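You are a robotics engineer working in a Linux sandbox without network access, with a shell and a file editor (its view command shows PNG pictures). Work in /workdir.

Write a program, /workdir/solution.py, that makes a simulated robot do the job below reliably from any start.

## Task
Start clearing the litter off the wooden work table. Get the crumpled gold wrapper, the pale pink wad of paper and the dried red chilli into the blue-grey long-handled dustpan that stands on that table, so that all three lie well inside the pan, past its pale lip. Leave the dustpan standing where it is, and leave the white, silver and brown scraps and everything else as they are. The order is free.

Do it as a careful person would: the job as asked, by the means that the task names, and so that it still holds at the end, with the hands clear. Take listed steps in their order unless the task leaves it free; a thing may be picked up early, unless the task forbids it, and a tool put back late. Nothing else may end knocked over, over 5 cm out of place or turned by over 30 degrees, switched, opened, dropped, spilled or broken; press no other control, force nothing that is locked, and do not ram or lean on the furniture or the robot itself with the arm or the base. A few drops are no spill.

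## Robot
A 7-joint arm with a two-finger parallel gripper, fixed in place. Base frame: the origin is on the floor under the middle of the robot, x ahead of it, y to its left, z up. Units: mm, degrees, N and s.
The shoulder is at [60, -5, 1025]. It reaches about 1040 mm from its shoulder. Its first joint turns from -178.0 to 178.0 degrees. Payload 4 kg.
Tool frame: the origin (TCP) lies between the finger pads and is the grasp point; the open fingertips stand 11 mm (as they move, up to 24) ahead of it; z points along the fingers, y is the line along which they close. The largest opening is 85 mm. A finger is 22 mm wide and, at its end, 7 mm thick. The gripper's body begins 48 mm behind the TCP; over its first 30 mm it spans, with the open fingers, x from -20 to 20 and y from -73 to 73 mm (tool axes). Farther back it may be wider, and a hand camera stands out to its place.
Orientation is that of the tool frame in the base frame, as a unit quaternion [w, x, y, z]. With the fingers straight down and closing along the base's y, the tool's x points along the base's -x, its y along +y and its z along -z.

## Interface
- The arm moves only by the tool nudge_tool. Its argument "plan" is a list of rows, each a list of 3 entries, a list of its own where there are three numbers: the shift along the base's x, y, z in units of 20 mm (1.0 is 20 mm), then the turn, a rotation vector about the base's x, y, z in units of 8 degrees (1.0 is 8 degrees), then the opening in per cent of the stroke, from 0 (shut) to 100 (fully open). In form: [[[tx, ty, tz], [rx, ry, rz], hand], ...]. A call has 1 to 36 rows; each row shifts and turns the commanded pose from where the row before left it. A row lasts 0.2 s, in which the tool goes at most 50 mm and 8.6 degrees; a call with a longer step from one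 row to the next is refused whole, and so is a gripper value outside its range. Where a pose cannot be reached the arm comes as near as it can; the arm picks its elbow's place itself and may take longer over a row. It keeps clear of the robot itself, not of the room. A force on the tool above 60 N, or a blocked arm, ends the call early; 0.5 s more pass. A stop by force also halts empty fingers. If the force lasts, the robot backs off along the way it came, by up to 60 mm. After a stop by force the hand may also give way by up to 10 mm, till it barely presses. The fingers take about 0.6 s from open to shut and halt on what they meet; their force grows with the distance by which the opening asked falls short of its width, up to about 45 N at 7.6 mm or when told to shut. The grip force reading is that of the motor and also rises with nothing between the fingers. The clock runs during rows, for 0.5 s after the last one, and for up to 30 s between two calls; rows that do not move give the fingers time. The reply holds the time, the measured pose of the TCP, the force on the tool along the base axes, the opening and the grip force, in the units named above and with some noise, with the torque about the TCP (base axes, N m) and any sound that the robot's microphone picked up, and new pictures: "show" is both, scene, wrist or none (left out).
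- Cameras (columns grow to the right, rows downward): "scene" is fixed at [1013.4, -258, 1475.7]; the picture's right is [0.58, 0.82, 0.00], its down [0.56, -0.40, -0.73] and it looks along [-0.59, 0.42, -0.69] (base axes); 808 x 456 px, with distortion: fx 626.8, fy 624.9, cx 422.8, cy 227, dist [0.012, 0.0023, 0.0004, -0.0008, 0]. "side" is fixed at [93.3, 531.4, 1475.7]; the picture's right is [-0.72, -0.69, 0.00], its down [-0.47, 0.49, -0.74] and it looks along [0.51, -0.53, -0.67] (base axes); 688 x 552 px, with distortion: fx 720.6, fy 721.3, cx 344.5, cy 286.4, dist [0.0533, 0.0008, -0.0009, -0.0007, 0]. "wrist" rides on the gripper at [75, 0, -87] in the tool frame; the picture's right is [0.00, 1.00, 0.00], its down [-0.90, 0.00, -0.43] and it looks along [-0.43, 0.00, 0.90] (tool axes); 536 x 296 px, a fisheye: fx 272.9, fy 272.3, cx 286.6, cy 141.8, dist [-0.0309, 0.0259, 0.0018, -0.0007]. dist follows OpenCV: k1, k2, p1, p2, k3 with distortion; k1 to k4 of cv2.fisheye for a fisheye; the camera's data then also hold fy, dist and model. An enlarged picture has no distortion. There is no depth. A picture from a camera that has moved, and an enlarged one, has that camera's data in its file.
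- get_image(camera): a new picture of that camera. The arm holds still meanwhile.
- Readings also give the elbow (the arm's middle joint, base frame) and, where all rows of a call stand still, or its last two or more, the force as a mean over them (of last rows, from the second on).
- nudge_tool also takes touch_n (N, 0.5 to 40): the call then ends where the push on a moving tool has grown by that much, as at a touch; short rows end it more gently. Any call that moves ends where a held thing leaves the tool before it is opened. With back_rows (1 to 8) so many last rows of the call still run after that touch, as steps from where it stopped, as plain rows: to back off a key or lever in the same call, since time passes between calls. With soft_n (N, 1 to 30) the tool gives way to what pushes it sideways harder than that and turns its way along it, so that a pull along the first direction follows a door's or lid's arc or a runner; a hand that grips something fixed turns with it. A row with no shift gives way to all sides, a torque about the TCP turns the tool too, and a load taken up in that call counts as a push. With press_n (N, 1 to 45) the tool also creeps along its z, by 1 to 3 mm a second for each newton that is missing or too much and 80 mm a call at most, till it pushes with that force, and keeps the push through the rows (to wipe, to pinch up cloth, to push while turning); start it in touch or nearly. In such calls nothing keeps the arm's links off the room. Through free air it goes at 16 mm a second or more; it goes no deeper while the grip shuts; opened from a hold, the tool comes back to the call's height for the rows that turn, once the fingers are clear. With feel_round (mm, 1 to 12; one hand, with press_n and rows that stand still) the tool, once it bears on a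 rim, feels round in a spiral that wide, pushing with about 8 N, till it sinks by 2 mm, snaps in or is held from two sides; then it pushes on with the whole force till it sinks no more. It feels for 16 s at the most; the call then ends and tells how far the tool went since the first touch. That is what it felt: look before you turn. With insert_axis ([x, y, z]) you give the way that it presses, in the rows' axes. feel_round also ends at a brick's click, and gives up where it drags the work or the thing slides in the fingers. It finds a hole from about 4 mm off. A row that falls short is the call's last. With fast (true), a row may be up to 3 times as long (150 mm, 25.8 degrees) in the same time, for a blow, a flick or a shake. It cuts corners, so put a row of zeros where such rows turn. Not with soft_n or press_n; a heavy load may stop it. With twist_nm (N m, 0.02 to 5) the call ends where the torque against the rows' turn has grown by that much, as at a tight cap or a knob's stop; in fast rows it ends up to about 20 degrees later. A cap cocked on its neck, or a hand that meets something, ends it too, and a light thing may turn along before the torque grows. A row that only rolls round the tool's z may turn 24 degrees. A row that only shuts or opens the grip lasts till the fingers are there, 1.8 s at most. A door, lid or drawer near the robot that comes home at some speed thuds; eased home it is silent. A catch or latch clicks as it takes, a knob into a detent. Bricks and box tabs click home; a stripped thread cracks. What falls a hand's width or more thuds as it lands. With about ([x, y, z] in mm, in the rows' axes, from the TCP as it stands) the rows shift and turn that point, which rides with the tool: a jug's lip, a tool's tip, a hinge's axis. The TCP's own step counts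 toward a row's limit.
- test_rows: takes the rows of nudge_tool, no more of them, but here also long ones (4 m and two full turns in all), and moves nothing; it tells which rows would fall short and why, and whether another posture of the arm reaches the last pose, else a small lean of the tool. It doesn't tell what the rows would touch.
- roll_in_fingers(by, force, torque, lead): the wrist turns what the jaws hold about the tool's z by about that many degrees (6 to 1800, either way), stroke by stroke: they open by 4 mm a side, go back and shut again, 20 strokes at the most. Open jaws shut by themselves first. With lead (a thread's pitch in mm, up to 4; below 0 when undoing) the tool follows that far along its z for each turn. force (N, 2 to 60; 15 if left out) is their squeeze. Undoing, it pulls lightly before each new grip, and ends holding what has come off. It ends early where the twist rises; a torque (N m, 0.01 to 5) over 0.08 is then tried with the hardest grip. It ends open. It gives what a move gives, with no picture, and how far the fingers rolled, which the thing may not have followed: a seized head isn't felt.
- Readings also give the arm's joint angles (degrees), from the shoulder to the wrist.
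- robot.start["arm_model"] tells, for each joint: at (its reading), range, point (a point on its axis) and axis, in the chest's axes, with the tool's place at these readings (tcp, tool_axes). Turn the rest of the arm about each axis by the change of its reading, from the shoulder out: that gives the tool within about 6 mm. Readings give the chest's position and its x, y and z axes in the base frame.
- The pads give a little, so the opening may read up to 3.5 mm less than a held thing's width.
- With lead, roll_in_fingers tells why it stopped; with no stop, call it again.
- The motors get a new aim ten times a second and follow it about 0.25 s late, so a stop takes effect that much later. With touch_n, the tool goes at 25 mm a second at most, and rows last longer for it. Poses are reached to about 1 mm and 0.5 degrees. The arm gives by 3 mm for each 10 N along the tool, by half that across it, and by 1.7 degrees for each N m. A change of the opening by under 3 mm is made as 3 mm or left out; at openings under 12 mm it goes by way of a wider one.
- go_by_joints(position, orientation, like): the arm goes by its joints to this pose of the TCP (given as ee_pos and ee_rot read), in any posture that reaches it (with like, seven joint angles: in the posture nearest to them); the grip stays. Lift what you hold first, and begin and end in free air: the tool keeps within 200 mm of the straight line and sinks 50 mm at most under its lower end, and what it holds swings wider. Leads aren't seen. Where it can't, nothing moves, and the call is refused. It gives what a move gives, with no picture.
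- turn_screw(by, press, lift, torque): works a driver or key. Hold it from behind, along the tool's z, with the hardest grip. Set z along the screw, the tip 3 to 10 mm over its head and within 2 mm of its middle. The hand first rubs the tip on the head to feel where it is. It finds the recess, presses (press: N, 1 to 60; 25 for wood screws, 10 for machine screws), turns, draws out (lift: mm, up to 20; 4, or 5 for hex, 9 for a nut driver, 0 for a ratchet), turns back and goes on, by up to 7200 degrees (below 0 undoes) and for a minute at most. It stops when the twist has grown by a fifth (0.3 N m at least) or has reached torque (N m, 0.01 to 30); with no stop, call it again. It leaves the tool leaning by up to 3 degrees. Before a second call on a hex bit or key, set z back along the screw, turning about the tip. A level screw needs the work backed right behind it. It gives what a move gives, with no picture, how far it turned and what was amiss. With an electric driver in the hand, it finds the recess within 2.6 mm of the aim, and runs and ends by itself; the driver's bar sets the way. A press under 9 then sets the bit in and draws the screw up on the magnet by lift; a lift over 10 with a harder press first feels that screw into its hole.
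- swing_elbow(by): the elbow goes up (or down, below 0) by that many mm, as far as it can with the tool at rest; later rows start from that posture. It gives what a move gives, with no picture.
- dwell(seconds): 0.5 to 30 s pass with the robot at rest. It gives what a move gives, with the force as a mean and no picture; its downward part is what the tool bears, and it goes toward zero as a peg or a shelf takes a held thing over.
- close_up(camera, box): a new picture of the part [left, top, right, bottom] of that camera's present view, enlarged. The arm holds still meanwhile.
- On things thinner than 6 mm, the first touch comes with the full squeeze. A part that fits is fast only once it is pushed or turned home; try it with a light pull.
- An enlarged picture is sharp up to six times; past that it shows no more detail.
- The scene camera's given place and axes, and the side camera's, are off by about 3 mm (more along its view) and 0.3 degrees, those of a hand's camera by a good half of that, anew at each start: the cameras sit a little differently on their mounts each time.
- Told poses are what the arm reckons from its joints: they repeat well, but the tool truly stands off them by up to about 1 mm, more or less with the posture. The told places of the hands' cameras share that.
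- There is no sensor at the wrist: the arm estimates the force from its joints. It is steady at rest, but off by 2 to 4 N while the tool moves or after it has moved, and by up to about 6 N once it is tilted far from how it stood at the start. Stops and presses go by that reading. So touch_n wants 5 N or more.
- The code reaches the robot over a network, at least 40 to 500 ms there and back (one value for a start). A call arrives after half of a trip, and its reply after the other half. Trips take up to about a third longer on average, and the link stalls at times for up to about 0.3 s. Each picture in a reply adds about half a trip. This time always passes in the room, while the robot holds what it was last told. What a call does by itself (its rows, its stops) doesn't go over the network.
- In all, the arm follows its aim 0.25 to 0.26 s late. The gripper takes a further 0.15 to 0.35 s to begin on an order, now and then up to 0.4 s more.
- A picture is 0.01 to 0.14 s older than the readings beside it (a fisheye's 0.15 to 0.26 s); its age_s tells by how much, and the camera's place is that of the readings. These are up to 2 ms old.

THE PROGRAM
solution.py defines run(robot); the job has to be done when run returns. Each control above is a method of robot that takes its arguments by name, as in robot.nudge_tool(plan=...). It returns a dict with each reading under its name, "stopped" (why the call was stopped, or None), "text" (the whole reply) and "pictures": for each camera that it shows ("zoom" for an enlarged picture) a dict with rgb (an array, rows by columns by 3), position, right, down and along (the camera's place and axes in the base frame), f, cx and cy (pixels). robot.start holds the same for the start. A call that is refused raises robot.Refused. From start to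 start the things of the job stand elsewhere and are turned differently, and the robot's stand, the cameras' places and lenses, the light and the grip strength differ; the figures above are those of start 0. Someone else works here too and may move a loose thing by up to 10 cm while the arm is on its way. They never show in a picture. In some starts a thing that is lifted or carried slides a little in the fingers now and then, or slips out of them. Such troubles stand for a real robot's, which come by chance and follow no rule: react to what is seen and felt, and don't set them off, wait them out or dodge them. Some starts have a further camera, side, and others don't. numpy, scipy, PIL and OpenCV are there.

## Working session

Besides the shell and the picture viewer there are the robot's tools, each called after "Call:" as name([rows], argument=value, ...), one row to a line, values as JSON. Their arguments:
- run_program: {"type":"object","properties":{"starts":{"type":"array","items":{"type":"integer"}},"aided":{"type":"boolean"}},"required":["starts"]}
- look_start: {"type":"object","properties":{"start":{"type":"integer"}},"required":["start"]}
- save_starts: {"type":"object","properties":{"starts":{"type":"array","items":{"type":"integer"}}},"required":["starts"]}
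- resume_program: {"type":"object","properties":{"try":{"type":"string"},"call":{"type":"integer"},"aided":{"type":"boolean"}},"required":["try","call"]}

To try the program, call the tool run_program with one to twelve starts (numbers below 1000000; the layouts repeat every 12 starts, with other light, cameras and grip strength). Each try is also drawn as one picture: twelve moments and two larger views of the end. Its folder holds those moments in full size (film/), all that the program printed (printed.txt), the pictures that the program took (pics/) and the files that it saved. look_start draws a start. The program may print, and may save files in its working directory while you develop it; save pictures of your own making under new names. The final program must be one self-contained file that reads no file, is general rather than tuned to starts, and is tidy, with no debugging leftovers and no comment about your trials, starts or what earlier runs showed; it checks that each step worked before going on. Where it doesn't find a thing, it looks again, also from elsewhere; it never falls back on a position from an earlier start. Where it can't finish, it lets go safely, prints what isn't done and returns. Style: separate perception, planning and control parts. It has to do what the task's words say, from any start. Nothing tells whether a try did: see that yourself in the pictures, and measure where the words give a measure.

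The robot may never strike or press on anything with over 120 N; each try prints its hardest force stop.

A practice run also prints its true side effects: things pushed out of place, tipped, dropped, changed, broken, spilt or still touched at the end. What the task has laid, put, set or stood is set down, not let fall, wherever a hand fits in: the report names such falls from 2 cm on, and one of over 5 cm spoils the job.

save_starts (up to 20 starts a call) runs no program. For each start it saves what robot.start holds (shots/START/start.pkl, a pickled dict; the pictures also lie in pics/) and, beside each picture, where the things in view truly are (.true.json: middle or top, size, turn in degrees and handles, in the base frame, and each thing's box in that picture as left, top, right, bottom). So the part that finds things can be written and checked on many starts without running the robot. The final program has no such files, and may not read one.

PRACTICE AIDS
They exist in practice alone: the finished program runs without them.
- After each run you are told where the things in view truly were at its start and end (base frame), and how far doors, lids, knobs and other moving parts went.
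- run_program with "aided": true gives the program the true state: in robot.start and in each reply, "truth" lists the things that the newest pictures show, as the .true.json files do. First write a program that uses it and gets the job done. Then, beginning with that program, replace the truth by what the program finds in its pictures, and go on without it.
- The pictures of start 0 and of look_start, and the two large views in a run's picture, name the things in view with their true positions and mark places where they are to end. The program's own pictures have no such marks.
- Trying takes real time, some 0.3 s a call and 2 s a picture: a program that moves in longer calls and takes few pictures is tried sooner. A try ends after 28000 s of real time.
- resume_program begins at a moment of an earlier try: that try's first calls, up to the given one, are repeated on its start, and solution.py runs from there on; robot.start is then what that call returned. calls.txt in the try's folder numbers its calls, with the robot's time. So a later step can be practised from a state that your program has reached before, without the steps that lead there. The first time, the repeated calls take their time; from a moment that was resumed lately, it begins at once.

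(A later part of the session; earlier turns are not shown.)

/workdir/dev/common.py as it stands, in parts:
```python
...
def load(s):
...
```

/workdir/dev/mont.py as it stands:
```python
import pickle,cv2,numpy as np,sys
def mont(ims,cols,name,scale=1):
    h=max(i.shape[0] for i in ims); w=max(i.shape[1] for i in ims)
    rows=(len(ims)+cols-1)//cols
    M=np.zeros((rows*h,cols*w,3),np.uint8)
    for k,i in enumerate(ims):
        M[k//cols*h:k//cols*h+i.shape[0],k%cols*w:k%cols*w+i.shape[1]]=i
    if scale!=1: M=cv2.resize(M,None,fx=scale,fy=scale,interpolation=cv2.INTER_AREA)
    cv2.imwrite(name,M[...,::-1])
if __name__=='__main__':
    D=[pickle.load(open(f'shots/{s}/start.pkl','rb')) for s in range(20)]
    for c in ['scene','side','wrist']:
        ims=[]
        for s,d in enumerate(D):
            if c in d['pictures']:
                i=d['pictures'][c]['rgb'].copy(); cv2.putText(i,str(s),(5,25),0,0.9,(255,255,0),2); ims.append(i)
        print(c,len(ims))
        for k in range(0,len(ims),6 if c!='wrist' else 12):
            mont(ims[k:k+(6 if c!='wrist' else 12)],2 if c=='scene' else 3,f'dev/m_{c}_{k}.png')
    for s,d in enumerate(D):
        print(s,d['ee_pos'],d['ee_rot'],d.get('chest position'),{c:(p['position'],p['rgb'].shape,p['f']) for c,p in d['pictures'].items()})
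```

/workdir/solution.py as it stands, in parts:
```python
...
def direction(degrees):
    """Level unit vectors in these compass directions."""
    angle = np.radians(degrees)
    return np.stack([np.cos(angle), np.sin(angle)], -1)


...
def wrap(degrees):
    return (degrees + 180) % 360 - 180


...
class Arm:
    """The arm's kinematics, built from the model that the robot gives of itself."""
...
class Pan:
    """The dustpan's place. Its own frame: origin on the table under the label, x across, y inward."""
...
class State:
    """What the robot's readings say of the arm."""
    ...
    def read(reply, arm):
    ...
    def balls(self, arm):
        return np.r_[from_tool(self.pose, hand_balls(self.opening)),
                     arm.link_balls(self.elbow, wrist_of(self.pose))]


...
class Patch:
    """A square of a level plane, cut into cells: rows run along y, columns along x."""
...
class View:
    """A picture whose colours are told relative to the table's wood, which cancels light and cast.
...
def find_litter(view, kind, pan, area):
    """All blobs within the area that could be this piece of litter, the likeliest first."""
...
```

```bash
cd /workdir; cat src/d_control.py
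```

```text
# ======================================================================================
# Control
# ======================================================================================

TOUCH = 7           # N; the push that counts as a touch
EMPTY = 4           # shut fingers that are closer than this hold nothing
WELL_INSIDE = 8     # a piece counts as in the pan when all of it lies this far within the floor
ATTEMPTS = 7        # for each piece


class Setback(Exception):
    """A step didn't work; the job looks again and makes a new attempt."""


class Driver:
    """Moves the arm and takes the pictures."""

    def __init__(self, robot):
        self.robot = robot
        self.arm = Arm(robot.start)
        self.state = State.read(robot.start, self.arm)
        self.opening = self.state.opening
        self.fixed_cameras = [name for name in robot.start["pictures"] if name != "wrist"]
        wrist, axes = robot.start["pictures"]["wrist"], tool_axes(self.state.pose)
        self.mount = dict(wrist, position=(wrist["position"] - self.state.pose[:3]) @ axes,
                          **{name: wrist[name] @ axes for name in ("right", "down", "along")})

    def view(self, camera, reply=None):
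        reply = reply or self.robot.get_image(camera=camera)
        return View(reply["pictures"][camera], self.state.balls(self.arm))

    def send(self, poses, **options):
        """Goes through these poses, a row to each. Tells why the arm stopped early, if it did."""
        for first in range(0, len(poses), 36):
            chunk = np.array([self.state.pose, *poses[first:first + 36]])
            turns = Rotation.from_matrix(tool_axes(chunk))
            turns = (turns[1:] * turns[:-1].inv()).as_rotvec(degrees=True)
            hand = float(np.clip(100 * self.opening / STROKE, 0, 100))
            rows = [[(shift / 20).tolist(), (turn / 8).tolist(), hand]
                    for shift, turn in zip(np.diff(chunk[:, :3], axis=0), turns)]
            reply = self.robot.nudge_tool(plan=rows, **options)
            self.state = State.read(reply, self.arm)
            if reply["stopped"]:
                return reply["stopped"]
        return None

    def follow(self, path, step=30, opening=None):
        """Follows a path with a gentle start and stop, at up to so many mm to a row."""
        self.opening = self.opening if opening is None else opening
        path = np.array([self.state.pose, *path])
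        change = np.diff(path, axis=0)
        rows = np.maximum(norm(change[:, :3]) / step, (abs(change[:, 3]) + norm(change[:, 4:])) / 7.0)
        stations = np.r_[0, np.cumsum(rows + 1e-9)]
        count = int(np.ceil(stations[-1])) + 2
        speeds = np.minimum(1, (np.minimum(np.arange(count), np.arange(count)[::-1]) + 1) / 3)
        wanted = np.cumsum(speeds) / speeds.sum() * stations[-1]
        poses = np.stack([np.interp(wanted, stations, column) for column in path.T], -1)
        stopped = self.send([*poses, poses[-1]])
        if stopped or norm(self.state.pose[:3] - path[-1, :3]) > 8:
            raise Setback(f"the arm didn't get there: {stopped or 'it fell short'}")

    def feel_for(self, pose, beyond):
        """Goes on along the fingers to the pose and beyond, slowly at the end. Tells whether it touched."""
        distance = norm(pose[:3] - self.state.pose[:3])
        backs = np.r_[np.arange(distance - 5, 9, -5), np.arange(min(8, distance), -beyond, -1.6)]
        return self.send([backed_off(pose, back) for back in backs], touch_n=TOUCH) is not None

    def grip(self, opening):
        self.opening = opening
        self.send([self.state.pose] * 2)

    def back_off(self, distance):
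        self.follow([backed_off(self.state.pose, distance)], step=18)

    @property
    def holding(self):
        return self.opening == 0 and self.state.opening > EMPTY

    def unfold(self):
        """Turns the shoulder the right way round, where the arm stands with it bent over backwards."""
        for rise, inward in ((20, 0), (60, 60), (0, 100)):
            if self.state.joints[1] > 0 and abs(self.state.joints[2]) < 100:
                return
            facing = float(self.arm.facing(self.state.pose))
            twist = float(np.clip(self.state.joints[6], -60, 60))
            pose = np.r_[self.state.pose[:3] + join(-inward * direction(facing), rise), facing + twist, 0, 0]
            x, y, z, w = Rotation.from_matrix(tool_axes(pose)).as_quat()
            try:
                reply = self.robot.go_by_joints(position=pose[:3].tolist(), orientation=[w, x, y, z],
                                                like=[facing, 20, 0, 90, 0, 70, twist])
            except self.robot.Refused:
                continue
            self.state = State.read(reply, self.arm)


class Job:
    """Finds each piece, takes it, sets it down in the pan, and checks the pan at the end."""

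    def __init__(self, robot):
        self.driver = Driver(robot)
        self.arm = self.driver.arm
        self.views = {name: self.driver.view(name, robot.start) for name in robot.start["pictures"]}
        self.table_map = TableMap()
        self.pan = None
        self.in_pan = {}        # the balls of each piece that lies well inside it
        self.confirmed = set()  # the pieces that were seen there since the hand last took hold of anything
        self.doubted = []       # kinds and places at which a close look showed nothing
        self.attempts = dict.fromkeys(LITTER, 0)
        self.table_doubt = 9    # a touch farther than this above the table is a touch on something else

    @property
    def world(self):
        return World(self.arm, self.pan, self.table_map)

    def run(self):
        self.find_pan()
        self.driver.unfold()
        self.inspect_pan()
        while self.next_piece():
            for kind in iter(self.next_piece, None):
                self.attempts[kind] += 1
                try:
                    self.pick_and_place(kind)
                except Setback as setback:
                    print(f"{kind.name}: {setback}")
                    self.let_go()
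            self.inspect_pan()

    def next_piece(self):
        left = [kind for kind in LITTER if kind not in self.in_pan and self.attempts[kind] < ATTEMPTS]
        return min(left, key=self.attempts.get, default=None)

    # ----- looking -----

    def look(self, camera):
        view = self.views[camera] = self.driver.view(camera)
        if self.pan:
            self.table_map.add(view, self.pan)
        return view

    def find_pan(self):
        """Finds the pan and the table's height, looking from other places if need be."""
        start = self.driver.state.pose
        facing = self.arm.facing(start)
        for swing, twist in ((None, None), (0, 90), (-35, 0), (35, -90), (70, 0), (-70, 0)):
            if swing is not None:
                self.driver.unfold()
                place = self.arm.shoulder[:2] + 360 * direction(facing + swing)
                self.driver.follow([np.r_[place, start[2] + 40, facing + swing + twist, 0, 0]])
                for camera in self.views:
                    self.look(camera)
            self.pan = find_pan([self.views[name] for name in (*self.driver.fixed_cameras, "wrist")])
            if self.pan:
                for view in self.views.values():
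                    self.table_map.add(view, self.pan)
                return
        raise Setback("the dustpan wasn't found")

    def look_over(self, points, heights):
        """Takes a picture of these points with the hand's camera."""
        world = self.world
        self.travel(world, plan_looks(world, self.driver.state, self.driver.mount, points, heights), STROKE)
        return self.look("wrist")

    def inspect_pan(self):
        """Measures the pan's place from close by, and sees which pieces lie well inside it."""
        floor = np.r_[grid(np.arange(-90, 91, 30), np.arange(-75, 76, 30), [10]), grid([-150, 0, 150], [-145, -110], [0])]
        try:
            view = self.look_over(self.pan.to_base(floor), (170, 240, TALL + 40))
        except Setback as setback:
            print(f"looking into the dustpan: {setback}")
            view = self.look("wrist")
        pan, match = fit_pan(view, self.pan, free_height=not any(self.attempts.values()))
        if match > PAN_MATCH or (match > 0.6 and pan.distance_to(self.pan) < 35):
            self.pan = pan
        print("DBG pan", np.round([pan.x, pan.y, pan.table, pan.yaw], 1), round(match, 2))
        self.in_pan = {kind: self.in_pan[kind] for kind in self.confirmed}
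        for kind in LITTER:
            for sighting in find_litter(view, kind, self.pan, Patch(self.pan.x, self.pan.y, 170, 1.5))[:1]:
                print("DBG inpan", kind.name, self.pan.local(sighting.centre).round(), round(sighting.quality, 2), round(self.pan.depth_inside(sighting.balls)))
                if sighting.quality > 0.4:
                    self.confirm(sighting)

    def confirm(self, sighting):
        """Notes a piece that the hand's camera shows well inside the pan. Tells whether it does."""
        inside = self.pan.depth_inside(sighting.balls) > WELL_INSIDE
        if inside:
            self.in_pan[sighting.kind] = sighting.balls
            self.confirmed.add(sighting.kind)
        return inside

    def track_pan(self):
        """Checks with a fixed camera that the pan still stands where it did. Tells whether it has moved."""
        for camera in self.driver.fixed_cameras:
            view = self.look(camera)
            pan, match = fit_pan(view, self.pan)
            if 0 < match < 0.7:
                pan = find_pan([view], self.pan.table)
            if pan is None or match == 0:
                continue
            moved = pan.distance_to(self.pan) > 32
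            print("DBG track", camera, np.round([pan.x, pan.y, pan.table, pan.yaw], 1), round(match, 2), round(pan.distance_to(self.pan)), moved)
            if moved:
                self.in_pan = {kind: pan.to_base(join(self.pan.local(balls), balls[:, 2:] - (self.pan.table, 0)))
                               for kind, balls in self.in_pan.items()}
                self.pan = pan
            return moved
        return False

    def candidates(self, kind, views):
        """Sightings on the table and within reach, as pairs of merit and sighting, the best first."""
        world = self.world
        found = [sighting for view in views for sighting in find_litter(view, kind, self.pan, workspace(2.5))
                 if world.within_table[world.area.index(sighting.centre)] > -30
                 and norm(sighting.centre - self.arm.shoulder) < 960]

        def merit(sighting):
            support = sum(other.quality for other in found if norm(other.centre - sighting.centre) < 30)
            doubts = sum(k is kind and norm(place - sighting.centre) < 30 for k, place in self.doubted)
            doubts += world.to_tall[world.area.index(sighting.centre)] < 0
            return (0.7 * sighting.quality + 0.3 * support) * 0.5 ** doubts

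        return sorted(((merit(sighting), sighting) for sighting in found), key=lambda pair: -pair[0])

    def locate(self, kind):
        """Finds a piece with the cameras as they stand, else by going over the table high up."""
        self.track_pan()
        found = self.candidates(kind, [self.views[name] for name in self.driver.fixed_cameras[:1]])
        if found and found[0][0] > 0.7:
            return found[0][1]
        found = self.candidates(kind, [self.look(name) for name in self.views])
        for place in search_places(self.world, self.driver.state):
            if found and found[0][0] > 0.45:
                break
            try:
                self.look_over(place + grid([-130, 0, 130], [-130, 0, 130], [0]), [TALL + 40])
            except Setback:
                continue
            views = [self.views["wrist"], *(self.look(name) for name in self.driver.fixed_cameras)]
            found = sorted(found + self.candidates(kind, views), key=lambda pair: -pair[0])
        if not found or found[0][0] < 0.2:
            self.attempts[kind] += 3
            raise Setback("it is nowhere to be seen")
        return found[0][1]

    # ----- moving -----

    def travel(self, world, goals, opening, load=(), back=0):
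        """Goes to the first of these poses that has a safe route, stopping so far back. Gives its index."""
        for i, goal in enumerate(goals):
            path = plan_route(world, self.driver.state, backed_off(goal, back), opening, load, goal)
            if path is not None:
                print("DBG travel", i, np.round(goal), "maxz", path[:, 2].max().round())
                if len(load):
                    self.driver.follow(path, step=20)
                else:
                    self.driver.follow(path, opening=opening)
                return i
        raise Setback("there is no safe way there")

    def pick_and_place(self, kind):
        sighting, neighbours = self.close_in(self.locate(kind))
        if not self.confirm(sighting):
            grasp = self.hover(sighting, neighbours)
            self.confirmed.clear()
            self.in_pan[kind] = self.place(self.pick(sighting, grasp))

    def hover(self, sighting, neighbours=None):
        """Goes to where a grasp of the piece begins, and gives that grasp."""
        world = self.world
        grasps = plan_grasps(world, self.driver.state, sighting, neighbours)
        if not grasps:
            self.look_over(sighting.centre + grid([-130, 0, 130], [-130, 0, 130], [0]), [TALL + 40])
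            raise Setback("there is no room for the hand")
        opening = max(grasp.opening for grasp in grasps)
        return grasps[self.travel(world, [grasp.pose for grasp in grasps], opening, back=HOVER)]

    def close_in(self, sighting):
        """Looks at a piece from just above until two looks agree. Gives it and what lies round it."""
        kind, neighbours = sighting.kind, None
        for look in range(5):
            grasp = self.hover(sighting, neighbours)
            view = self.look("wrist")
            found = find_litter(view, kind, self.pan, Patch(*sighting.centre[:2], 180, 1.2))
            if not found:
                self.doubted.append((kind, sighting.centre))
                raise Setback("it isn't where it was seen")
            shift = norm(found[0].centre - sighting.centre)
            sighting, neighbours = found[0], find_neighbours(view, found[0], self.pan)
            print("DBG look", kind.name, sighting.centre.round(1), round(sighting.axis), round(sighting.quality, 2), "shift", round(shift, 1), "w", round(grasp.width), "cost", round(grasp.cost, 1), len(neighbours))
            if look and shift < 9:
                return sighting, neighbours
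        raise Setback("the looks at it don't agree")

    def pick(self, sighting, grasp):
        """Feels for the table beside the piece, shuts the fingers just above it, and gives the load."""
        driver = self.driver
        if abs(driver.opening - grasp.opening) > 3:
            driver.grip(grasp.opening)
        ground = self.pan.ground(sighting.centre)
        touched = driver.feel_for(grasp.pose, 22)
        felt = lowest(from_tool(driver.state.pose, fingertips(driver.state.opening)))
        print("DBG felt", felt, touched, driver.state.pose.round(1))
        if not touched or felt > ground + self.table_doubt:
            self.table_doubt += 2
            raise Setback("the fingers didn't come down on the table beside it")
        tips = from_tool(driver.state.pose, closing_fingertips(driver.state.opening, grasp.width))
        driver.back_off(felt - lowest(tips) + 0.5 + sighting.kind.height / 12)
        driver.grip(0)
        print("DBG grip", driver.state.opening, driver.state.pose.round(1))
        if not driver.holding:
            raise Setback("the fingers shut on nothing")
        self.pan = replace(self.pan, table=self.pan.table + felt - ground)
        self.table_doubt = 5
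        return to_tool(driver.state.pose, sighting.balls + (0, 0, felt - ground, 0))

    def place(self, load):
        """Carries the load into the pan, lowers it till it touches and lets go. Gives where it lies."""
        driver = self.driver
        driver.follow([raised(driver.state.pose, CARRY_HEIGHT)], step=12)
        self.look("wrist")  # DBG
        self.track_pan()
        for _ in range(3):
            if not driver.holding:
                raise Setback("it slipped out of the fingers")
            world, width = self.world, driver.state.opening
            lying = np.reshape([ball for balls in self.in_pan.values() for ball in balls], (-1, 4))
            drops = plan_drops(world, driver.state, load, width, lying, len(LITTER) - len(self.in_pan) - 1)
            drop = drops[self.travel(world, drops, width, load, back=APPROACH)]
            self.look("wrist")  # DBG
            if self.track_pan() or not driver.holding:
                continue
            driver.feel_for(drop, 10)
            print("DBG drop", self.pan.local(drop).round(), (driver.state.pose - drop).round(1), driver.state.opening, driver.state.joints)
            if driver.holding and driver.state.pose[2] < drop[2] + 20:
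                balls = from_tool(driver.state.pose, load)
                self.release()
                return balls
            driver.back_off(norm(backed_off(drop, APPROACH)[:3] - driver.state.pose[:3]))
        raise Setback("it couldn't be set down in the pan")

    def release(self):
        """Opens the fingers a little without pressing them on the ground, and draws them back."""
        driver = self.driver
        opening = min(driver.state.opening + RELEASE, STROKE)
        shut, opened = (lowest(from_tool(driver.state.pose, fingertips(w))) for w in (driver.state.opening, opening))
        driver.back_off(excess(shut - opened) + 1)
        driver.grip(opening)
        driver.back_off(APPROACH)

    def let_go(self):
        """Sets down whatever the hand holds, right where it is, and lifts the hand off the table."""
        driver = self.driver
        try:
            height = lowest(from_tool(driver.state.pose, fingertips(driver.state.opening))) - self.pan.table
            if driver.holding:
                driver.feel_for(backed_off(driver.state.pose, -height), 10)
                self.release()
            elif height < CARRY_HEIGHT:
                driver.grip(max(driver.opening, 30))
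                driver.back_off(CARRY_HEIGHT + 15 - height)
        except Setback as setback:
            print(f"while letting go: {setback}")


def run(robot):
    job = Job(robot)
    try:
        job.run()
    except (Setback, robot.Refused) as trouble:
        print(f"Stopped: {trouble}")
        if job.pan:
            job.let_go()
    missing = [kind.name for kind in LITTER if kind not in job.confirmed]
    if missing:
        print("Not seen well inside the dustpan: " + ", ".join(missing))
    else:
        print("All three pieces lie well inside the dustpan.")
```

```bash
cd /workdir; cat dev/exp2.py; cat dev/t8.py; cat dev/rp.py; cat dev/t_perc.py; cat dev/t_plan.py; ls runs
```

```text
def run(robot):
    np.set_printoptions(precision=1, suppress=True, linewidth=200)
    job = Job(robot); d = job.driver
    job.find_pan(); d.unfold(); job.inspect_pan()
    last = {}
    orig = robot.nudge_tool
    class R:
        def __getattr__(self, n): return getattr(robot, n)
        def nudge_tool(self, **k):
            r = orig(**k); last['r'] = r; return r
    d.robot = R()
    def truth(name, near):
        r = robot.get_image(camera="wrist")
        ts = [t for t in r.get("truth", []) if t["name"] == name and "centre" in t]
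        return min(ts, key=lambda t: norm(np.array(t["centre"]) - near)) if ts else None
    kind, trials = EXP(job)
    name = {WRAPPER: "toffee wrapper", WAD: "paper wad", CHILLI: "dried chilli"}[kind]
    s = job.locate(kind); home = HOME(job, s)
    for n, (off, turn, tip, short, side) in enumerate(trials):
        try:
            try:
                s, nb = job.close_in(s)
            except Setback:
                s, nb = job.close_in(job.locate(kind))
            t0 = truth(name, s.centre); wide = t0['yaw']
            facing = bearing(s.centre - job.arm.shoulder)
            h = wide + turn
            h = min((facing + wrap(h + k - facing) for k in (0, 180)), key=lambda x: abs(x - facing))
            c = s.centre[:2] + off * direction(wide) + side * direction(wide + 90)
            al, ac = ((s.cells - c) @ direction([h, h + 90]).T).T
            lo, hi = np.percentile(ac[abs(al) < 12], [0.5, 99.5]); width = hi - lo
            c = c + direction(h + 90) * (lo + hi) / 2
            pose = np.r_[c, job.pan.table + 22, h, 0, 0]
            opening = min(width + 30, STROKE)
            d.follow([backed_off(pose, HOVER)], opening=opening)
            d.feel_for(pose, 22)
            felt = lowest(from_tool(d.state.pose, fingertips(d.state.opening)))
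            want = felt + finger_reach(width + EXTRA) + tip
            d.follow([np.r_[d.state.pose[:2], want, d.state.pose[3:]]])
            z0 = d.state.pose[2]; f0 = np.array(last['r']['contact_force'])
            if short is None:
                d.grip(0)
            else:
                ask = width - short
                for _ in range(6):
                    d.grip(max(ask, 0))
                    if d.state.opening > ask + 0.9: break
                    ask -= 3.2
            w1, z1, f1, gf = d.state.opening, d.state.pose[2], np.array(last['r']['contact_force']) - f0, last['r']['gripper_force']
            msg = f"EXP {n} off{off} turn{turn} tip{tip} short{short} side{side} cam{wrap(h-wide):.0f} tilt0 {t0['tilt']} pca{wrap(2*(s.axis-wide))/2:.0f} err{(s.centre[:2]-t0['centre'][:2]).round()}|  w{width:.0f} ask{d.opening:.1f} got{w1} gf{gf} dz0 {z0-want:.1f} dz{z1-z0:.1f} f{f1} "
            try:
                d.follow([raised(d.state.pose, CARRY_HEIGHT)], step=12); msg += f"lift{d.state.opening} "
                top = np.r_[home[:2], d.state.pose[2:]]
                d.follow([top + (60, 30, 0, 40, 0, 0), top + (0, 60, 0, -20, 0, 0), top], step=20)
                d.send([d.state.pose] * 15)
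                t = truth(name, d.state.pose[:3])
                rel = (np.array(t['centre']) - d.state.pose[:3]) @ tool_axes(d.state.pose) if t else None
                msg += f"carry{d.state.opening} rel{rel} tilt{t and t['tilt']}"
                d.feel_for(np.r_[top[:2], z0, top[3:]], 6)
                job.release()
                s = replace(s, centre=np.r_[home[:2], s.centre[2]], cells=s.cells - s.centre[:2] + home[:2])
            except Setback as e:
                msg += f"LOST {str(e)[26:70]}"
                job.let_go()
            print(msg)
        except Setback as e:
            print("EXP", n, "setback", e); job.let_go()
from rp import *
import importlib
kind={'wad':S.WAD,'wrap':S.WRAPPER,'chilli':S.CHILLI}[sys.argv[1]]; step=int(sys.argv[2])
ims=[]; pan=S.Pan(5000,5000,780,0)
for r in sys.argv[3:]:
    n=0
    for f in sorted(glob.glob(f'/workdir/runs/{r}/pics/*_wrist.png')):
        v=wrist_view(f,50)
        if not 868<v.tcp[2]<895: continue
        c=v.tcp+v.R[:,2]*85
        F=S.find_litter(v,kind,pan,S.Patch(*c[:2],70,1.2))
        if not F or S.norm(F[0].centre[:2]-c[:2])>30: continue
        n+=1
        if (n-1)%step: continue
        area=S.Patch(*c[:2],50,0.55); pts=area.points(780+kind.height/2); cc,rr,_=S.project(v.camera,pts)
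        rgb=cv2.remap(v.camera['rgb'],np.float32(cc),np.float32(rr),cv2.INTER_CUBIC)[...,::-1]
        rgb=np.clip((rgb/255.)**0.55*255,0,255).astype(np.uint8).copy()
        m=np.zeros(rgb.shape[:2],np.uint8); m[area.index(F[0].cells)]=1; m=cv2.morphologyEx(m,cv2.MORPH_CLOSE,np.ones((3,3)))
        cv2.drawContours(rgb,cv2.findContours(m,cv2.RETR_EXTERNAL,cv2.CHAIN_APPROX_NONE)[0],-1,(0,255,0),1)
        cv2.putText(rgb,f'{r[9:]} {f[-13:-10]} q{F[0].quality:.2f}',(2,12),0,0.4,(0,255,255),1); ims.append(rgb)
tile(ims[:40],8)
import json, cv2, numpy as np, sys
sys.path.insert(0,'/workdir'); sys.path.insert(0,'/workdir/dev')
import solution as S
def pic(path):
    j=json.load(open(path[:-4]+'.json'))
    p={k:(np.array(v,float) if isinstance(v,list) else v) for k,v in j.items()}
    p['rgb']=cv2.imread(path)[...,::-1].copy()
    return p
def false_colour(c):
    u=np.clip((c[...,0]+0.45)/0.6,0,1); v=np.clip((c[...,1]+0.15)/0.8,0,1); b=np.clip((c[...,2]+2)/3,0,1)
    return [cv2.applyColorMap((x*255).astype(np.uint8),cv2.COLORMAP_TURBO) for x in (u,v)]+[cv2.cvtColor((b*255).astype(np.uint8),cv2.COLOR_GRAY2BGR)]
import pickle, glob
_d=pickle.load(open('/workdir/shots/0/start.pkl','rb')); _arm=S.Arm(_d); _st=S.State.read(_d,_arm); _w=_d['pictures']['wrist']; _ax=S.tool_axes(_st.pose)
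_C=np.stack([_w[n]@_ax for n in('right','down','along')],1); _P=(_w['position']-_st.pose[:3])@_ax
def wrist_view(path,opening=70):
    p=pic(path); R=np.stack([p[n] for n in('right','down','along')],1)@_C.T; tcp=p['position']-R@_P
    b=np.r_[S.hand_balls(opening),S.hand_balls(85)]
    v=S.View(p,S.join(tcp+b[:,:3]@R.T,b[:,3:])); v.tcp=tcp; v.R=R
    return v
def tile(ims,cols,out='/tmp/a.png'):
    while len(ims)%cols: ims.append(ims[0]*0)
    cv2.imwrite(out,np.vstack([np.hstack(ims[i:i+cols]) for i in range(0,len(ims),cols)]))
import sys,time; sys.path.insert(0,'/workdir/dev')
from common import *
import solution as S
from multiprocessing import Pool
np.set_printoptions(precision=1,suppress=True,linewidth=200)
N={S.CHILLI:'dried chilli',S.WRAPPER:'toffee wrapper',S.WAD:'paper wad'}
def one(s):
    d,T=load(s); arm=S.Arm(d); st=S.State.read(d,arm); tp=S.Pan(*T['pan']['top'][:2],780,T['pan']['yaw'])
    out=[]
    V={c:S.View(d['pictures'][c],st.balls(arm)) for c in ['scene','side','wrist']}
    for c,v in V.items():
        for k in S.LITTER:
            F=[f for f in S.find_litter(v,k,tp,S.workspace(2.5)) if np.linalg.norm(f.centre[:2]-arm.shoulder[:2])<950]
            if N[k] not in T: continue
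            tc=np.array(T[N[k]]['centre'],float)
            vis=v.look(tc+S.grid([-20,0,20],[-20,0,20],[0]),tp.handle())[1].mean()
            e=[np.linalg.norm(f.centre[:2]-tc[:2]) for f in F]
            q=max([f.quality for x,f in zip(e,F) if x<30],default=0)
            out.append((s,c,k.name,vis,q,min(e,default=99),[(tp.local(f.centre).round().tolist(),round(float(f.quality),2)) for x,f in zip(e,F) if x>=30]))
    return out
if __name__=='__main__':
    R=sum(Pool(2).map(one,eval(sys.argv[1])),[])
    for k in S.LITTER:
        for c in ['scene','side','wrist']:
            r=[x for x in R if x[1]==c and x[2]==k.name and x[3]>0.99]
            print(k.name,c,len(r),'q pct',np.percentile([x[4] for x in r],[0,10,50])*100,'err',np.percentile([x[5] for x in r if x[4]>0],[50,100]),'weak',[(x[0],round(float(x[4]),2)) for x in r if x[4]<0.5])
    print('FP',[(x[0],x[1],x[2][:5],x[6]) for x in R if x[6]])
import sys,time; sys.path.insert(0,'/workdir/dev')
from common import *
from crops import toworld
import solution as S
from multiprocessing import Pool
np.set_printoptions(precision=0,suppress=True,linewidth=200)
N={S.CHILLI:'dried chilli',S.WRAPPER:'toffee wrapper',S.WAD:'paper wad'}
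def one(s):
    d,T=load(s); arm=S.Arm(d); st=S.State.read(d,arm); pan=S.Pan(*T['pan']['top'][:2],780,T['pan']['yaw'])
    cams=['scene','wrist'] if len(sys.argv)>2 else ['scene','side','wrist']
    V={c:S.View(d['pictures'][c],st.balls(arm)) for c in cams}
    m=S.TableMap()
    for v in V.values(): m.add(v,pan)
    w=S.World(arm,pan,m); out=[f'== {s}']
    binc=toworld(s,T,(-254,199))
    wr,axes=d['pictures']['wrist'],S.tool_axes(st.pose)
    mount=dict(wr,position=(wr['position']-st.pose[:3])@axes,**{n:wr[n]@axes for n in('right','down','along')})
    if st.joints[1]<0:
        f=float(arm.facing(st.pose)); p=np.r_[st.pose[:3],f,0,0]
        j,e=arm.track(np.array([f,20,0,90,0,70,0.]),np.array([p]*5)); st=S.State(p,j[-1],e[-1],85)
    info={}
    def go(st,goals,opening,load=(),back=0):
        for i,g in enumerate(goals):
            path=S.plan_route(w,st,S.backed_off(g,back),opening,load,g)
            if path is not None:
                full=S.densified(np.r_[path,[g]]); j,e=arm.track(st.joints,full)
                b=S.from_tool(full,S.hand_balls(opening)).reshape(-1,4); b=b[b[:,2]-b[:,3]<1085]
                gap=(S.norm(b[:,:2]-binc)-b[:,3]-135).min() if len(b) else 999
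                info['t']=f'#{i} maxz{path[:,2].max()-780:.0f} len{S.norm(np.diff(path[:,:3],axis=0)).sum():.0f} bin{gap:.0f}'
                return i,S.State(g,j[-1],e[-1],opening)
        info['t']='NOROUTE(%d)'%len(goals); return None,st
    def up(st,p):
        j,e=arm.track(st.joints,S.densified(np.array([st.pose,p]))); return S.State(p,j[-1],e[-1],st.opening)
    floor=np.r_[S.grid(np.arange(-90,91,30),np.arange(-75,76,30),[10]),S.grid([-150,0,150],[-145,-110],[0])]
    def look(st):
        t=time.time(); L=S.plan_looks(w,st,mount,pan.to_base(floor),(170,240,370)); i,st=go(st,L,85)
        out.append(f'  look {st.pose} {info["t"]} {time.time()-t:.1f}s'); return st
    st=look(st); lying=np.zeros((0,4))
    for n,k in enumerate(S.LITTER):
        F=[f for v in V.values() for f in S.find_litter(v,k,pan,S.workspace(2.5)) if S.norm(f.centre[:2]-T[N[k]]['centre'][:2])<40]
        sg=max(F,key=lambda f:f.quality); t=time.time()
        G=S.plan_grasps(w,st,sg,None); i,st=go(st,[g.pose for g in G],G[0].opening if G else 85,back=S.HOVER)
        o=f'  {k.name[:5]} {info["t"]} {time.time()-t:.1f}s'
        if i is None: out.append(o); continue
        g=G[i]; o+=f' c{g.cost:.0f} lean{S.norm(g.pose[4:]):.0f} |'
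        ld=S.to_tool(g.pose,sg.balls); wd=min(g.width,33); st=up(S.replace(st,opening=wd),S.raised(g.pose,S.CARRY_HEIGHT)); t=time.time()
        D=S.plan_drops(w,st,ld,wd,lying,2-n); i,st=go(st,D,wd,ld,S.APPROACH)
        o+=f' {info["t"]} {time.time()-t:.1f}s'
        if i is not None:
            b=S.from_tool(st.pose,ld); gap=S.ball_gaps(b,lying).min() if len(lying) else 99
            o+=f' at{pan.local(st.pose)} lean{S.norm(st.pose[4:]):.0f} in{pan.depth_inside(b):.0f} gap{gap:.0f} j7 {st.joints[6]:.0f}'
            lying=np.r_[lying,b]; st=up(st,S.backed_off(st.pose,S.APPROACH))
        out.append(o)
    st=look(st)
    return '\n'.join(out)
if __name__=='__main__':
    for r in Pool(2).imap(one,eval(sys.argv[1])): print(r,flush=True)
004_start0
005_start0
006_start0
007_start0
008_start1
008_start11
008_start2
008_start7
009_start11
010_start23
011_start12
011_start25
```

```bash
cd /workdir; for r in 009_start11 010_start23 011_start12 011_start25; do echo == $r; grep EXP runs/$r/printed.txt | sed -E 's/ +/ /g' | cut -c1-150; done; python3 -c "
import json
for t in json.load(open('shots/0/pics/000_scene.true.json')): print(t)" 2>/dev/null | cut -c1-260 | head -20; ls shots/0 shots/0/pics
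```

```text
== 009_start11
EXP 0 off14 turn0 tip0.5 shortNone cam0| felt0.5 w37 ask0.0 got40.8 gf33.8 dz0 0.5 dz1.2 f[-1.7 -0.3 3.7] LOST stopped in row 4: the held thing left t
EXP 1 off14 turn0 tip0.5 short2 cam0| felt0.8 w37 ask35.3 got42.4 gf26.9 dz0 -0.3 dz0.1 f[-1.1 -0.4 -0.3] lift42.0 carry40.4 rel[-20.2 -1.1 15.6] tilt
EXP 2 off14 turn0 tip2.5 shortNone cam0| felt0.5 w37 ask0.0 got39.1 gf33.1 dz0 0.2 dz1.2 f[ 1.6 -0.4 4.7] LOST stopped in row 3: the force on the tool
EXP 3 off14 turn0 tip2.5 short2 cam0| felt0.5 w35 ask33.5 got39.1 gf19.4 dz0 -0.2 dz2.1 f[ 1.6 -0.4 4.6] LOST stopped in row 5: the held thing left th
EXP 4 off20 turn0 tip0.5 shortNone cam0| felt0.5 w37 ask0.0 got42.0 gf33.7 dz0 0.6 dz-0.3 f[0.5 0.1 0.7] lift40.4 carry40.0 rel[-25.3 1.4 16.8] tilt18
EXP 5 off20 turn0 tip0.5 short2 cam0| felt0.7 w37 ask35.1 got42.0 gf32.7 dz0 -0.8 dz-0.1 f[0. 0. 0.] lift42.0 carry42.0 rel[-23.6 -2.6 8.6] tilt3
EXP 6 off8 turn0 tip0.5 shortNone cam0| felt0.7 w36 ask0.0 got42.4 gf34.0 dz0 -0.3 dz-0.3 f[-0.5 -1.4 0.4] lift42.4 carry42.4 rel[-12.4 -3. 10. ] tilt
EXP 7 off8 turn0 tip0.5 short2 cam0| felt0.6 w36 ask33.6 got40.0 gf25.7 dz0 -0.6 dz2.9 f[ 2.1 -1.1 6. ] LOST stopped in row 5: the held thing left the
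EXP 8 off0 turn90 tip0.5 shortNone cam90| felt0.5 w53 ask0.0 got60.4 gf33.5 dz0 -1.9 dz0.0 f[-0.4 1.5 -1.2] lift60.4 carry60.4 rel[-4.3 -2.1 7.6] tilt
EXP 9 off0 turn90 tip0.5 short2 cam90| felt0.7 w54 ask51.9 got60.4 gf33.2 dz0 -0.3 dz0.0 f[0. 0. 0.] lift60.4 carry60.4 rel[-4.5 -2.1 9.4] tilt9
EXP 10 off0 turn0 tip0.5 short2 cam0| felt0.7 w35 ask32.6 got39.6 gf30.0 dz0 -0.2 dz0.2 f[-0.5 0.1 0.3] lift39.6 carry39.6 rel[-3.4 -4. 12.9] tilt6
EXP 11 off0 turn0 tip2.5 short2 cam0| felt0.6 w34 ask32.2 got37.6 gf19.4 dz0 0.0 dz0.7 f[-1.9 -0.8 2.7] LOST stopped in row 4: the held thing left the
EXP 12 off0 turn0 tip0.5 shortNone cam0| felt0.7 w34 ask0.0 got40.0 gf33.6 dz0 -0.2 dz-0.1 f[ 0. 0.1 -0.2] lift40.0 LOST stopped in row 13: the held t
EXP 13 off0 turn0 tip-1 shortNone cam0| felt1.2 w33 ask0.0 got39.6 gf32.6 dz0 -0.4 dz1.1 f[ 0.1 -2. 3.1] lift39.6 carry39.6 rel[-4.4 -3.9 11.7] tilt9
== 010_start23
EXP 0 off0 turn90 tip1 shortNone side0 cam90| felt0.3 w53 ask0.0 got60.5 gf33.3 dz0 -0.2 dz0.0 f[ 0.1 -0.3 0.1] lift60.5 carry60.5 rel[4.2 2.2 7.5] ti
EXP 1 off0 turn90 tip3 shortNone side0 cam-90| felt0.6 w52 ask0.0 got60.5 gf32.7 dz0 -0.2 dz0.1 f[ 0.2 -0.4 0. ] lift60.5 carry60.5 rel[-2.8 -1.7 9.6]
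EXP 2 setback the arm didn't get there: stopped in row 3: the held thing left the tool; the commanded pose is now the measured one
EXP 3 off0 turn75 tip1 shortNone side0 cam75| felt0.2 w58 ask0.0 got57.1 gf32.4 dz0 0.0 dz3.1 f[-0.6 0.1 8.1] lift52.1 carry52.1 rel[3.8 2.7 9.9] tilt
EXP 4 off0 turn105 tip1 shortNone side0 cam-75| felt0.4 w56 ask0.0 got60.8 gf32.5 dz0 -0.9 dz1.1 f[-0.2 0. 2.8] lift60.8 carry60.8 rel[-1.1 -3.9 7.5] 
EXP 5 off0 turn60 tip1 shortNone side0 cam60| felt0.3 w57 ask0.0 got63.6 gf32.0 dz0 0.2 dz-0.1 f[-0.2 0.2 0.1] lift63.6 carry63.6 rel[ 3.6 -4.2 4.2] t
EXP 6 off0 turn120 tip1 shortNone side0 cam-60| felt0.4 w54 ask0.0 got0.0 gf26.0 dz0 -0.2 dz3.8 f[-0.7 0.6 8.3] lift0.0 carry0.0 rel[-50.4 -5.4 50.4] 
EXP 7 off0 turn90 tip1 shortNone side6 cam90| felt0.3 w54 ask0.0 got59.1 gf33.0 dz0 -0.3 dz0.3 f[-0.1 0.2 0.1] lift59.1 carry59.1 rel[-1.2 3. 7.7] til
EXP 8 off0 turn90 tip1 shortNone side-6 cam90| felt0.2 w58 ask0.0 got61.6 gf32.2 dz0 -0.6 dz0.4 f[ 0.1 -0.1 0.1] lift61.6 carry61.6 rel[11. 1.5 5.3] t
EXP 9 off0 turn90 tip1 shortNone side11 cam90| felt0.6 w55 ask0.0 got57.1 gf32.2 dz0 -0.3 dz0.0 f[0.2 0. 0.5] lift57.1 carry57.1 rel[-8.7 3.3 5.2] til
EXP 10 off0 turn90 tip1 shortNone side-11 cam90| felt0.2 w59 ask0.0 got60.8 gf32.5 dz0 -0.3 dz1.7 f[ 0.9 -0.5 3. ] lift59.9 carry59.9 rel[16.4 2.2 9.3
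EXP 11 off0 turn75 tip3 shortNone side0 cam75| felt0.2 w60 ask0.0 got58.5 gf32.5 dz0 -0.0 dz2.1 f[ 0.1 -1. 5.6] lift53.2 carry53.2 rel[ 7.1 2.7 12.6] 
EXP 12 off0 turn105 tip3 shortNone side0 cam105| felt0.2 w55 ask0.0 got59.6 gf32.3 dz0 -0.2 dz0.2 f[-0.1 -0.1 0.1] lift59.6 carry59.6 rel[4.6 4.2 9.6]
EXP 13 off0 turn90 tip1 short-3 side0 cam90| felt0.5 w54 ask57.5 got60.5 gf18.1 dz0 -0.5 dz0.0 f[ 0.1 -0.2 0.2] lift60.5 carry60.5 rel[4.2 2.8 6.7] ti
EXP 14 off0 turn90 tip3 short-3 side0 cam90| felt0.5 w54 ask57.3 got59.9 gf17.2 dz0 -0.3 dz0.2 f[ 0. -0.1 0.2] lift59.9 carry59.9 rel[3.9 2.4 9.2] til
EXP 15 off0 turn90 tip1 shortNone side0 cam90| felt0.1 w57 ask0.0 got60.8 gf32.8 dz0 0.1 dz0.2 f[0. 0. 0.1] lift60.8 carry60.8 rel[4.5 1.6 7.1] tilt11
== 011_start12
EXP 0 off0 turn90 tip1 shortNone side0 cam90 tilt0 0 pca-9 err[ 0. -2.]| w41 ask0.0 got28.5 gf26.6 dz0 0.0 dz-0.5 f[ 0.8 -0.2 1.3] lift28.5 carry22.8 
EXP 1 off0 turn0 tip1 shortNone side0 cam-180 tilt0 26 pca1 err[-1. -9.]| w22 ask0.0 got20.8 gf27.8 dz0 -0.2 dz-0.2 f[-0.2 0.1 0.2] lift20.8 carry20.5
EXP 2 off0 turn45 tip1 shortNone side0 cam-135 tilt0 0 pca-8 err[ 2. -4.]| w39 ask0.0 got21.2 gf25.9 dz0 0.1 dz-0.4 f[0.5 0.1 1.5] lift21.2 carry21.2 
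EXP 3 off0 turn135 tip1 shortNone side0 cam135 tilt0 0 pca-0 err[-1. -3.]| w33 ask0.0 got26.8 gf27.9 dz0 -0.1 dz1.1 f[0.2 1.1 2.6] lift26.5 carry24.5 
EXP 4 off0 turn90 tip1 shortNone side0 cam90 tilt0 0 pca-8 err[2. 1.]| w41 ask0.0 got27.5 gf22.2 dz0 0.0 dz0.3 f[0.7 1.5 3.5] lift26.5 carry26.5 rel[ 
EXP 5 off0 turn0 tip1 shortNone side0 cam-180 tilt0 0 pca-8 err[ 2. -2.]| w25 ask0.0 got21.5 gf27.6 dz0 -0.2 dz0.8 f[0. 0.6 2.2] lift21.5 carry21.5 re
EXP 6 off0 turn70 tip1 shortNone side0 cam-110 tilt0 0 pca-10 err[ 3. -3.]| w41 ask0.0 got31.2 gf24.1 dz0 -0.6 dz0.9 f[-0.3 -0.3 3.4] lift31.2 carry14
EXP 7 off0 turn110 tip1 shortNone side0 cam110 tilt0 0 pca-12 err[ 2. -2.]| w37 ask0.0 got25.2 gf22.8 dz0 -0.2 dz0.6 f[-0.6 -0.6 3.3] lift25.2 carry25
EXP 8 off0 turn20 tip1 shortNone side0 cam-160 tilt0 0 pca-10 err[ 1. -2.]| w29 ask0.0 got22.0 gf27.7 dz0 -0.1 dz0.5 f[ 0.1 -0.2 1.8] lift22.0 carry21
EXP 9 off0 turn160 tip1 shortNone side0 cam160 tilt0 0 pca-11 err[-3. -4.]| w23 ask0.0 got21.2 gf27.5 dz0 -0.0 dz-0.1 f[-0.2 -0.3 0.1] lift21.2 carry2
== 011_start25
EXP 0 off0 turn90 tip1 short0 side0 cam-90 tilt0 0 pca-38 err[-3. 3.]| w31 ask31.4 got34.4 gf12.3 dz0 -0.1 dz2.0 f[-0.6 -0.4 3. ] lift34.4 carry34.4 r
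EXP 1 off0 turn0 tip1 short0 side0 cam-180 tilt0 0 pca-28 err[-3. 5.]| w30 ask30.2 got31.2 gf2.5 dz0 -1.0 dz-0.7 f[0. 0.5 0.3] lift31.2 carry31.2 rel[
EXP 2 off0 turn45 tip1 short0 side0 cam-135 tilt0 0 pca31 err[-1. 2.]| w33 ask17.0 got16.8 gf0.1 dz0 0.2 dz0.2 f[ 0.5 0.1 -0.3] lift16.8 carry16.8 rel
EXP 3 off0 turn135 tip1 short0 side0 cam135 tilt0 0 pca-10 err[-5. -1.]| w34 ask31.0 got39.2 gf12.7 dz0 -0.2 dz0.3 f[-0.9 0.9 1.3] lift33.2 carry33.2 
EXP 4 off0 turn90 tip1 short0 side0 cam90 tilt0 0 pca-9 err[-7. -2.]| w31 ask30.9 got34.0 gf12.5 dz0 -0.3 dz1.7 f[-0.1 0.3 2.7] lift34.0 carry34.0 rel
EXP 5 off0 turn0 tip1 short0 side0 cam-180 tilt0 0 pca-5 err[-5. -0.]| w25 ask22.2 got24.4 gf13.7 dz0 0.5 dz-0.6 f[-0.2 1.3 0.8] lift25.2 carry25.2 re
EXP 6 off0 turn70 tip1 short0 side0 cam-110 tilt0 0 pca-7 err[-5. -1.]| w43 ask39.9 got41.6 gf2.8 dz0 0.1 dz-0.6 f[1.1 0.4 0.1] lift41.6 carry41.6 rel
EXP 7 off0 turn110 tip1 short0 side0 cam110 tilt0 0 pca-19 err[-7. -1.]| w41 ask31.2 got33.5 gf6.7 dz0 -0.1 dz0.5 f[-0.4 0.2 0.8] lift32.8 carry32.8 r
EXP 8 off0 turn20 tip1 short0 side0 cam-160 tilt0 0 pca-14 err[-3. 0.]| w30 ask30.0 got31.2 gf2.1 dz0 0.2 dz-0.7 f[ 0.3 -0.5 0.8] lift31.2 carry31.2 r
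EXP 9 off0 turn160 tip1 short0 side0 cam160 tilt0 0 pca-15 err[-6. -1.]| w27 ask27.2 got29.1 gf2.5 dz0 -0.0 dz0.2 f[-0.3 1. 1.5] LOST stopped in row 4
time_s
things
shots/0:
pics
start.pkl

shots/0/pics:
000_scene.json
000_scene.png
000_scene.true.json
000_side.json
000_side.png
000_side.true.json
000_wrist.json
000_wrist.png
000_wrist.true.json
```

```bash
cd /workdir; cat dev/common.py; cat > dev/t10.py <<'E'
import sys; sys.path.insert(0,'/workdir/dev')
from common import *
import solution as S
np.set_printoptions(precision=0,suppress=True,linewidth=200)
for s in range(24):
    d,T=load(s); arm=S.Arm(d); st=S.State.read(d,arm); tp=S.Pan(*T['pan']['top'][:2],780,T['pan']['yaw'])
    t=T['toffee wrapper']; o=f"{s} size {t.get('size')} tilt {t.get('tilt')} wad {T['paper wad'].get('size')} "
    for c in ['scene','side','wrist']:
        v=S.View(d['pictures'][c],st.balls(arm))
        F=S.find_litter(v,S.WRAPPER,tp,S.Patch(*t['centre'][:2],100,1.5))
        if F: o+=f" {c} {S.wrap(2*(F[0].axis-t['yaw']))/2:.0f} e{((F[0].centre[:2]-t['centre'][:2])@S.direction([t['yaw'],t['yaw']+90]).T)}"
    print(o)
E
python3 dev/t10.py
```

```text
import pickle,json,glob,cv2,numpy as np,os,sys
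sys.path.insert(0,'/workdir'); sys.path.insert(0,'/workdir/dev')
from mont import mont
def load(s):
    d=pickle.load(open(f'/workdir/shots/{s}/start.pkl','rb'))
    T={}
    for f in sorted(glob.glob(f'/workdir/shots/{s}/pics/*.true.json')):
        for t in json.load(open(f))['things']:
            n=t['name']
            if n=='blue dustpan' and 'top' in t: n='pan'
            if n=='paper wad' and t['size'][2]>27: n='white wad'
            T[n]=t
    return d,T
def project(p,P):
    P=np.asarray(P,float); d=P-p['position']
    X=d@p['right'];Y=d@p['down'];Z=d@p['along']
    k=p.get('dist'); m=p.get('model')
    if m=='fisheye':
        r=np.hypot(X,Y)+1e-9; th=np.arctan2(r,Z); t2=th*th
        s=th*(1+t2*(k[0]+t2*(k[1]+t2*(k[2]+t2*k[3]))))/r
        x=X*s;y=Y*s
    else:
        Z=np.maximum(Z,1e-3);x=X/Z;y=Y/Z
        if k is not None:
            r2=x*x+y*y; g=1+r2*(k[0]+r2*(k[1]+r2*k[4]))
            x,y=x*g+2*k[2]*x*y+k[3]*(r2+2*x*x),y*g+k[2]*(r2+2*y*y)+2*k[3]*x*y
    return np.stack([p['f']*x+p['cx'],p.get('fy',p['f'])*y+p['cy']],-1)
def ortho(p,c,yaw,z,w,h,res):
    a=np.radians(yaw); ex=np.array([np.cos(a),np.sin(a),0]); ey=np.array([-np.sin(a),np.cos(a),0])
    u=(np.arange(int(w/res))+.5)*res-w/2; v=h/2-(np.arange(int(h/res))+.5)*res
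    U,V=np.meshgrid(u,v)
    P=np.array([c[0],c[1],z])+U[...,None]*ex+V[...,None]*ey
    q=project(p,P).astype(np.float32)
    return cv2.remap(p['rgb'],q[...,0],q[...,1],cv2.INTER_CUBIC)
0 size [62.0, 43.0, 26.0] tilt 5 wad [48.0, 36.0, 26.0]  scene 25 e[ 1. -4.] side 13 e[ -2. -16.] wrist 14 e[ 4. -7.]
1 size [62.0, 43.0, 26.0] tilt 5 wad [48.0, 36.0, 26.0]  scene 18 e[ 5. -2.] side 18 e[2. 2.] wrist 18 e[ 4. -8.]
2 size [62.0, 43.0, 26.0] tilt 5 wad [48.0, 36.0, 26.0]  scene 15 e[ 3. -4.] side 6 e[ 5. -6.] wrist 35 e[ -8. -14.]
3 size [62.0, 43.0, 26.0] tilt 5 wad [48.0, 36.0, 26.0]  scene 11 e[  9. -11.] side 8 e[ -3. -20.]
4 size [62.0, 43.0, 26.0] tilt 5 wad [48.0, 36.0, 26.0]  scene 4 e[ 1. -2.] side 14 e[-1. -0.]
5 size [62.0, 43.0, 26.0] tilt 5 wad [48.0, 36.0, 26.0]  scene 25 e[-1. -1.] side 4 e[ 4. -8.] wrist -6 e[-1. -9.]
6 size [62.0, 43.0, 26.0] tilt 5 wad [48.0, 36.0, 26.0]  scene 18 e[-6.  2.] side 6 e[  5. -17.] wrist 20 e[-1. -8.]
7 size [62.0, 43.0, 26.0] tilt 5 wad [48.0, 36.0, 26.0]  scene 20 e[-1. -4.] side 23 e[-3. -0.] wrist 6 e[ 2. -7.]
8 size [62.0, 43.0, 26.0] tilt 5 wad [48.0, 36.0, 26.0]  scene 17 e[ -2. -10.] side 23 e[-2.  3.]
9 size [62.0, 43.0, 26.0] tilt 5 wad [48.0, 36.0, 26.0]  scene 13 e[ 3. -4.] side 12 e[  6. -14.]
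10 size [62.0, 43.0, 26.0] tilt 5 wad [48.0, 36.0, 26.0]  scene 14 e[  8. -11.] side 10 e[-1. -7.]
11 size [62.0, 43.0, 26.0] tilt 5 wad [48.0, 36.0, 26.0]  scene 2 e[ -3. -12.] side 14 e[  9. -16.] wrist 16 e[-2. -1.]
12 size [62.0, 43.0, 26.0] tilt 5 wad [48.0, 36.0, 26.0]  scene 15 e[-13.  15.] side 9 e[ -4. -19.] wrist 13 e[ 0. -7.]
13 size [62.0, 43.0, 26.0] tilt 5 wad [48.0, 36.0, 26.0]  scene 26 e[1. 1.] side 15 e[-5. -5.] wrist 9 e[ 4. -9.]
14 size [62.0, 43.0, 26.0] tilt 5 wad [48.0, 36.0, 26.0]  scene 19 e[-12.  -5.] side 17 e[ 1. -5.] wrist 10 e[  1. -12.]
15 size [62.0, 43.0, 26.0] tilt 5 wad [48.0, 36.0, 26.0]  scene 16 e[ 1. -2.] side 15 e[  7. -11.]
16 size [62.0, 43.0, 26.0] tilt 5 wad [48.0, 36.0, 26.0]  scene 12 e[2. 1.] side 10 e[  2. -11.]
17 size [62.0, 43.0, 26.0] tilt 5 wad [48.0, 36.0, 26.0]  scene 28 e[ -4. -19.] side 7 e[ 3. -5.] wrist 5 e[-0. -5.]
18 size [62.0, 43.0, 26.0] tilt 5 wad [48.0, 36.0, 26.0]  scene 15 e[-7. -2.] side 8 e[-1. -4.]
19 size [62.0, 43.0, 26.0] tilt 5 wad [48.0, 36.0, 26.0]  scene 23 e[1. 5.] side 19 e[-12. -14.] wrist 6 e[ 2. -9.]
20 size [62.0, 43.0, 26.0] tilt 5 wad [48.0, 36.0, 26.0]  scene 26 e[-7. 11.] side 7 e[ 2. -9.]
21 size [62.0, 43.0, 26.0] tilt 5 wad [48.0, 36.0, 26.0]  scene 29 e[ -5. -24.] side 11 e[  2. -17.]
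22 size [62.0, 43.0, 26.0] tilt 5 wad [48.0, 36.0, 26.0]  scene 15 e[-2. -9.] side 2 e[ 13. -10.]
23 size [62.0, 43.0, 26.0] tilt 5 wad [48.0, 36.0, 26.0]  scene -4 e[  9. -13.] side -1 e[ 7. -8.] wrist 15 e[-2. -1.]
```

```bash
cd /workdir; ls runs/010_start23 runs/010_start23/pics | head -20; ls runs/010_start23/pics | wc -l; python3 dev/t8.py wrap 2 010_start23 008_start2 008_start7 008_start1
```

```text
runs/010_start23:
calls.txt
film
film.png
pics
printed.txt
solution.py

runs/010_start23/pics:
000_scene.json
000_scene.png
000_side.json
000_side.png
000_wrist.json
000_wrist.png
003_wrist.json
003_wrist.png
004_scene.json
004_scene.png
006_wrist.json
104
```

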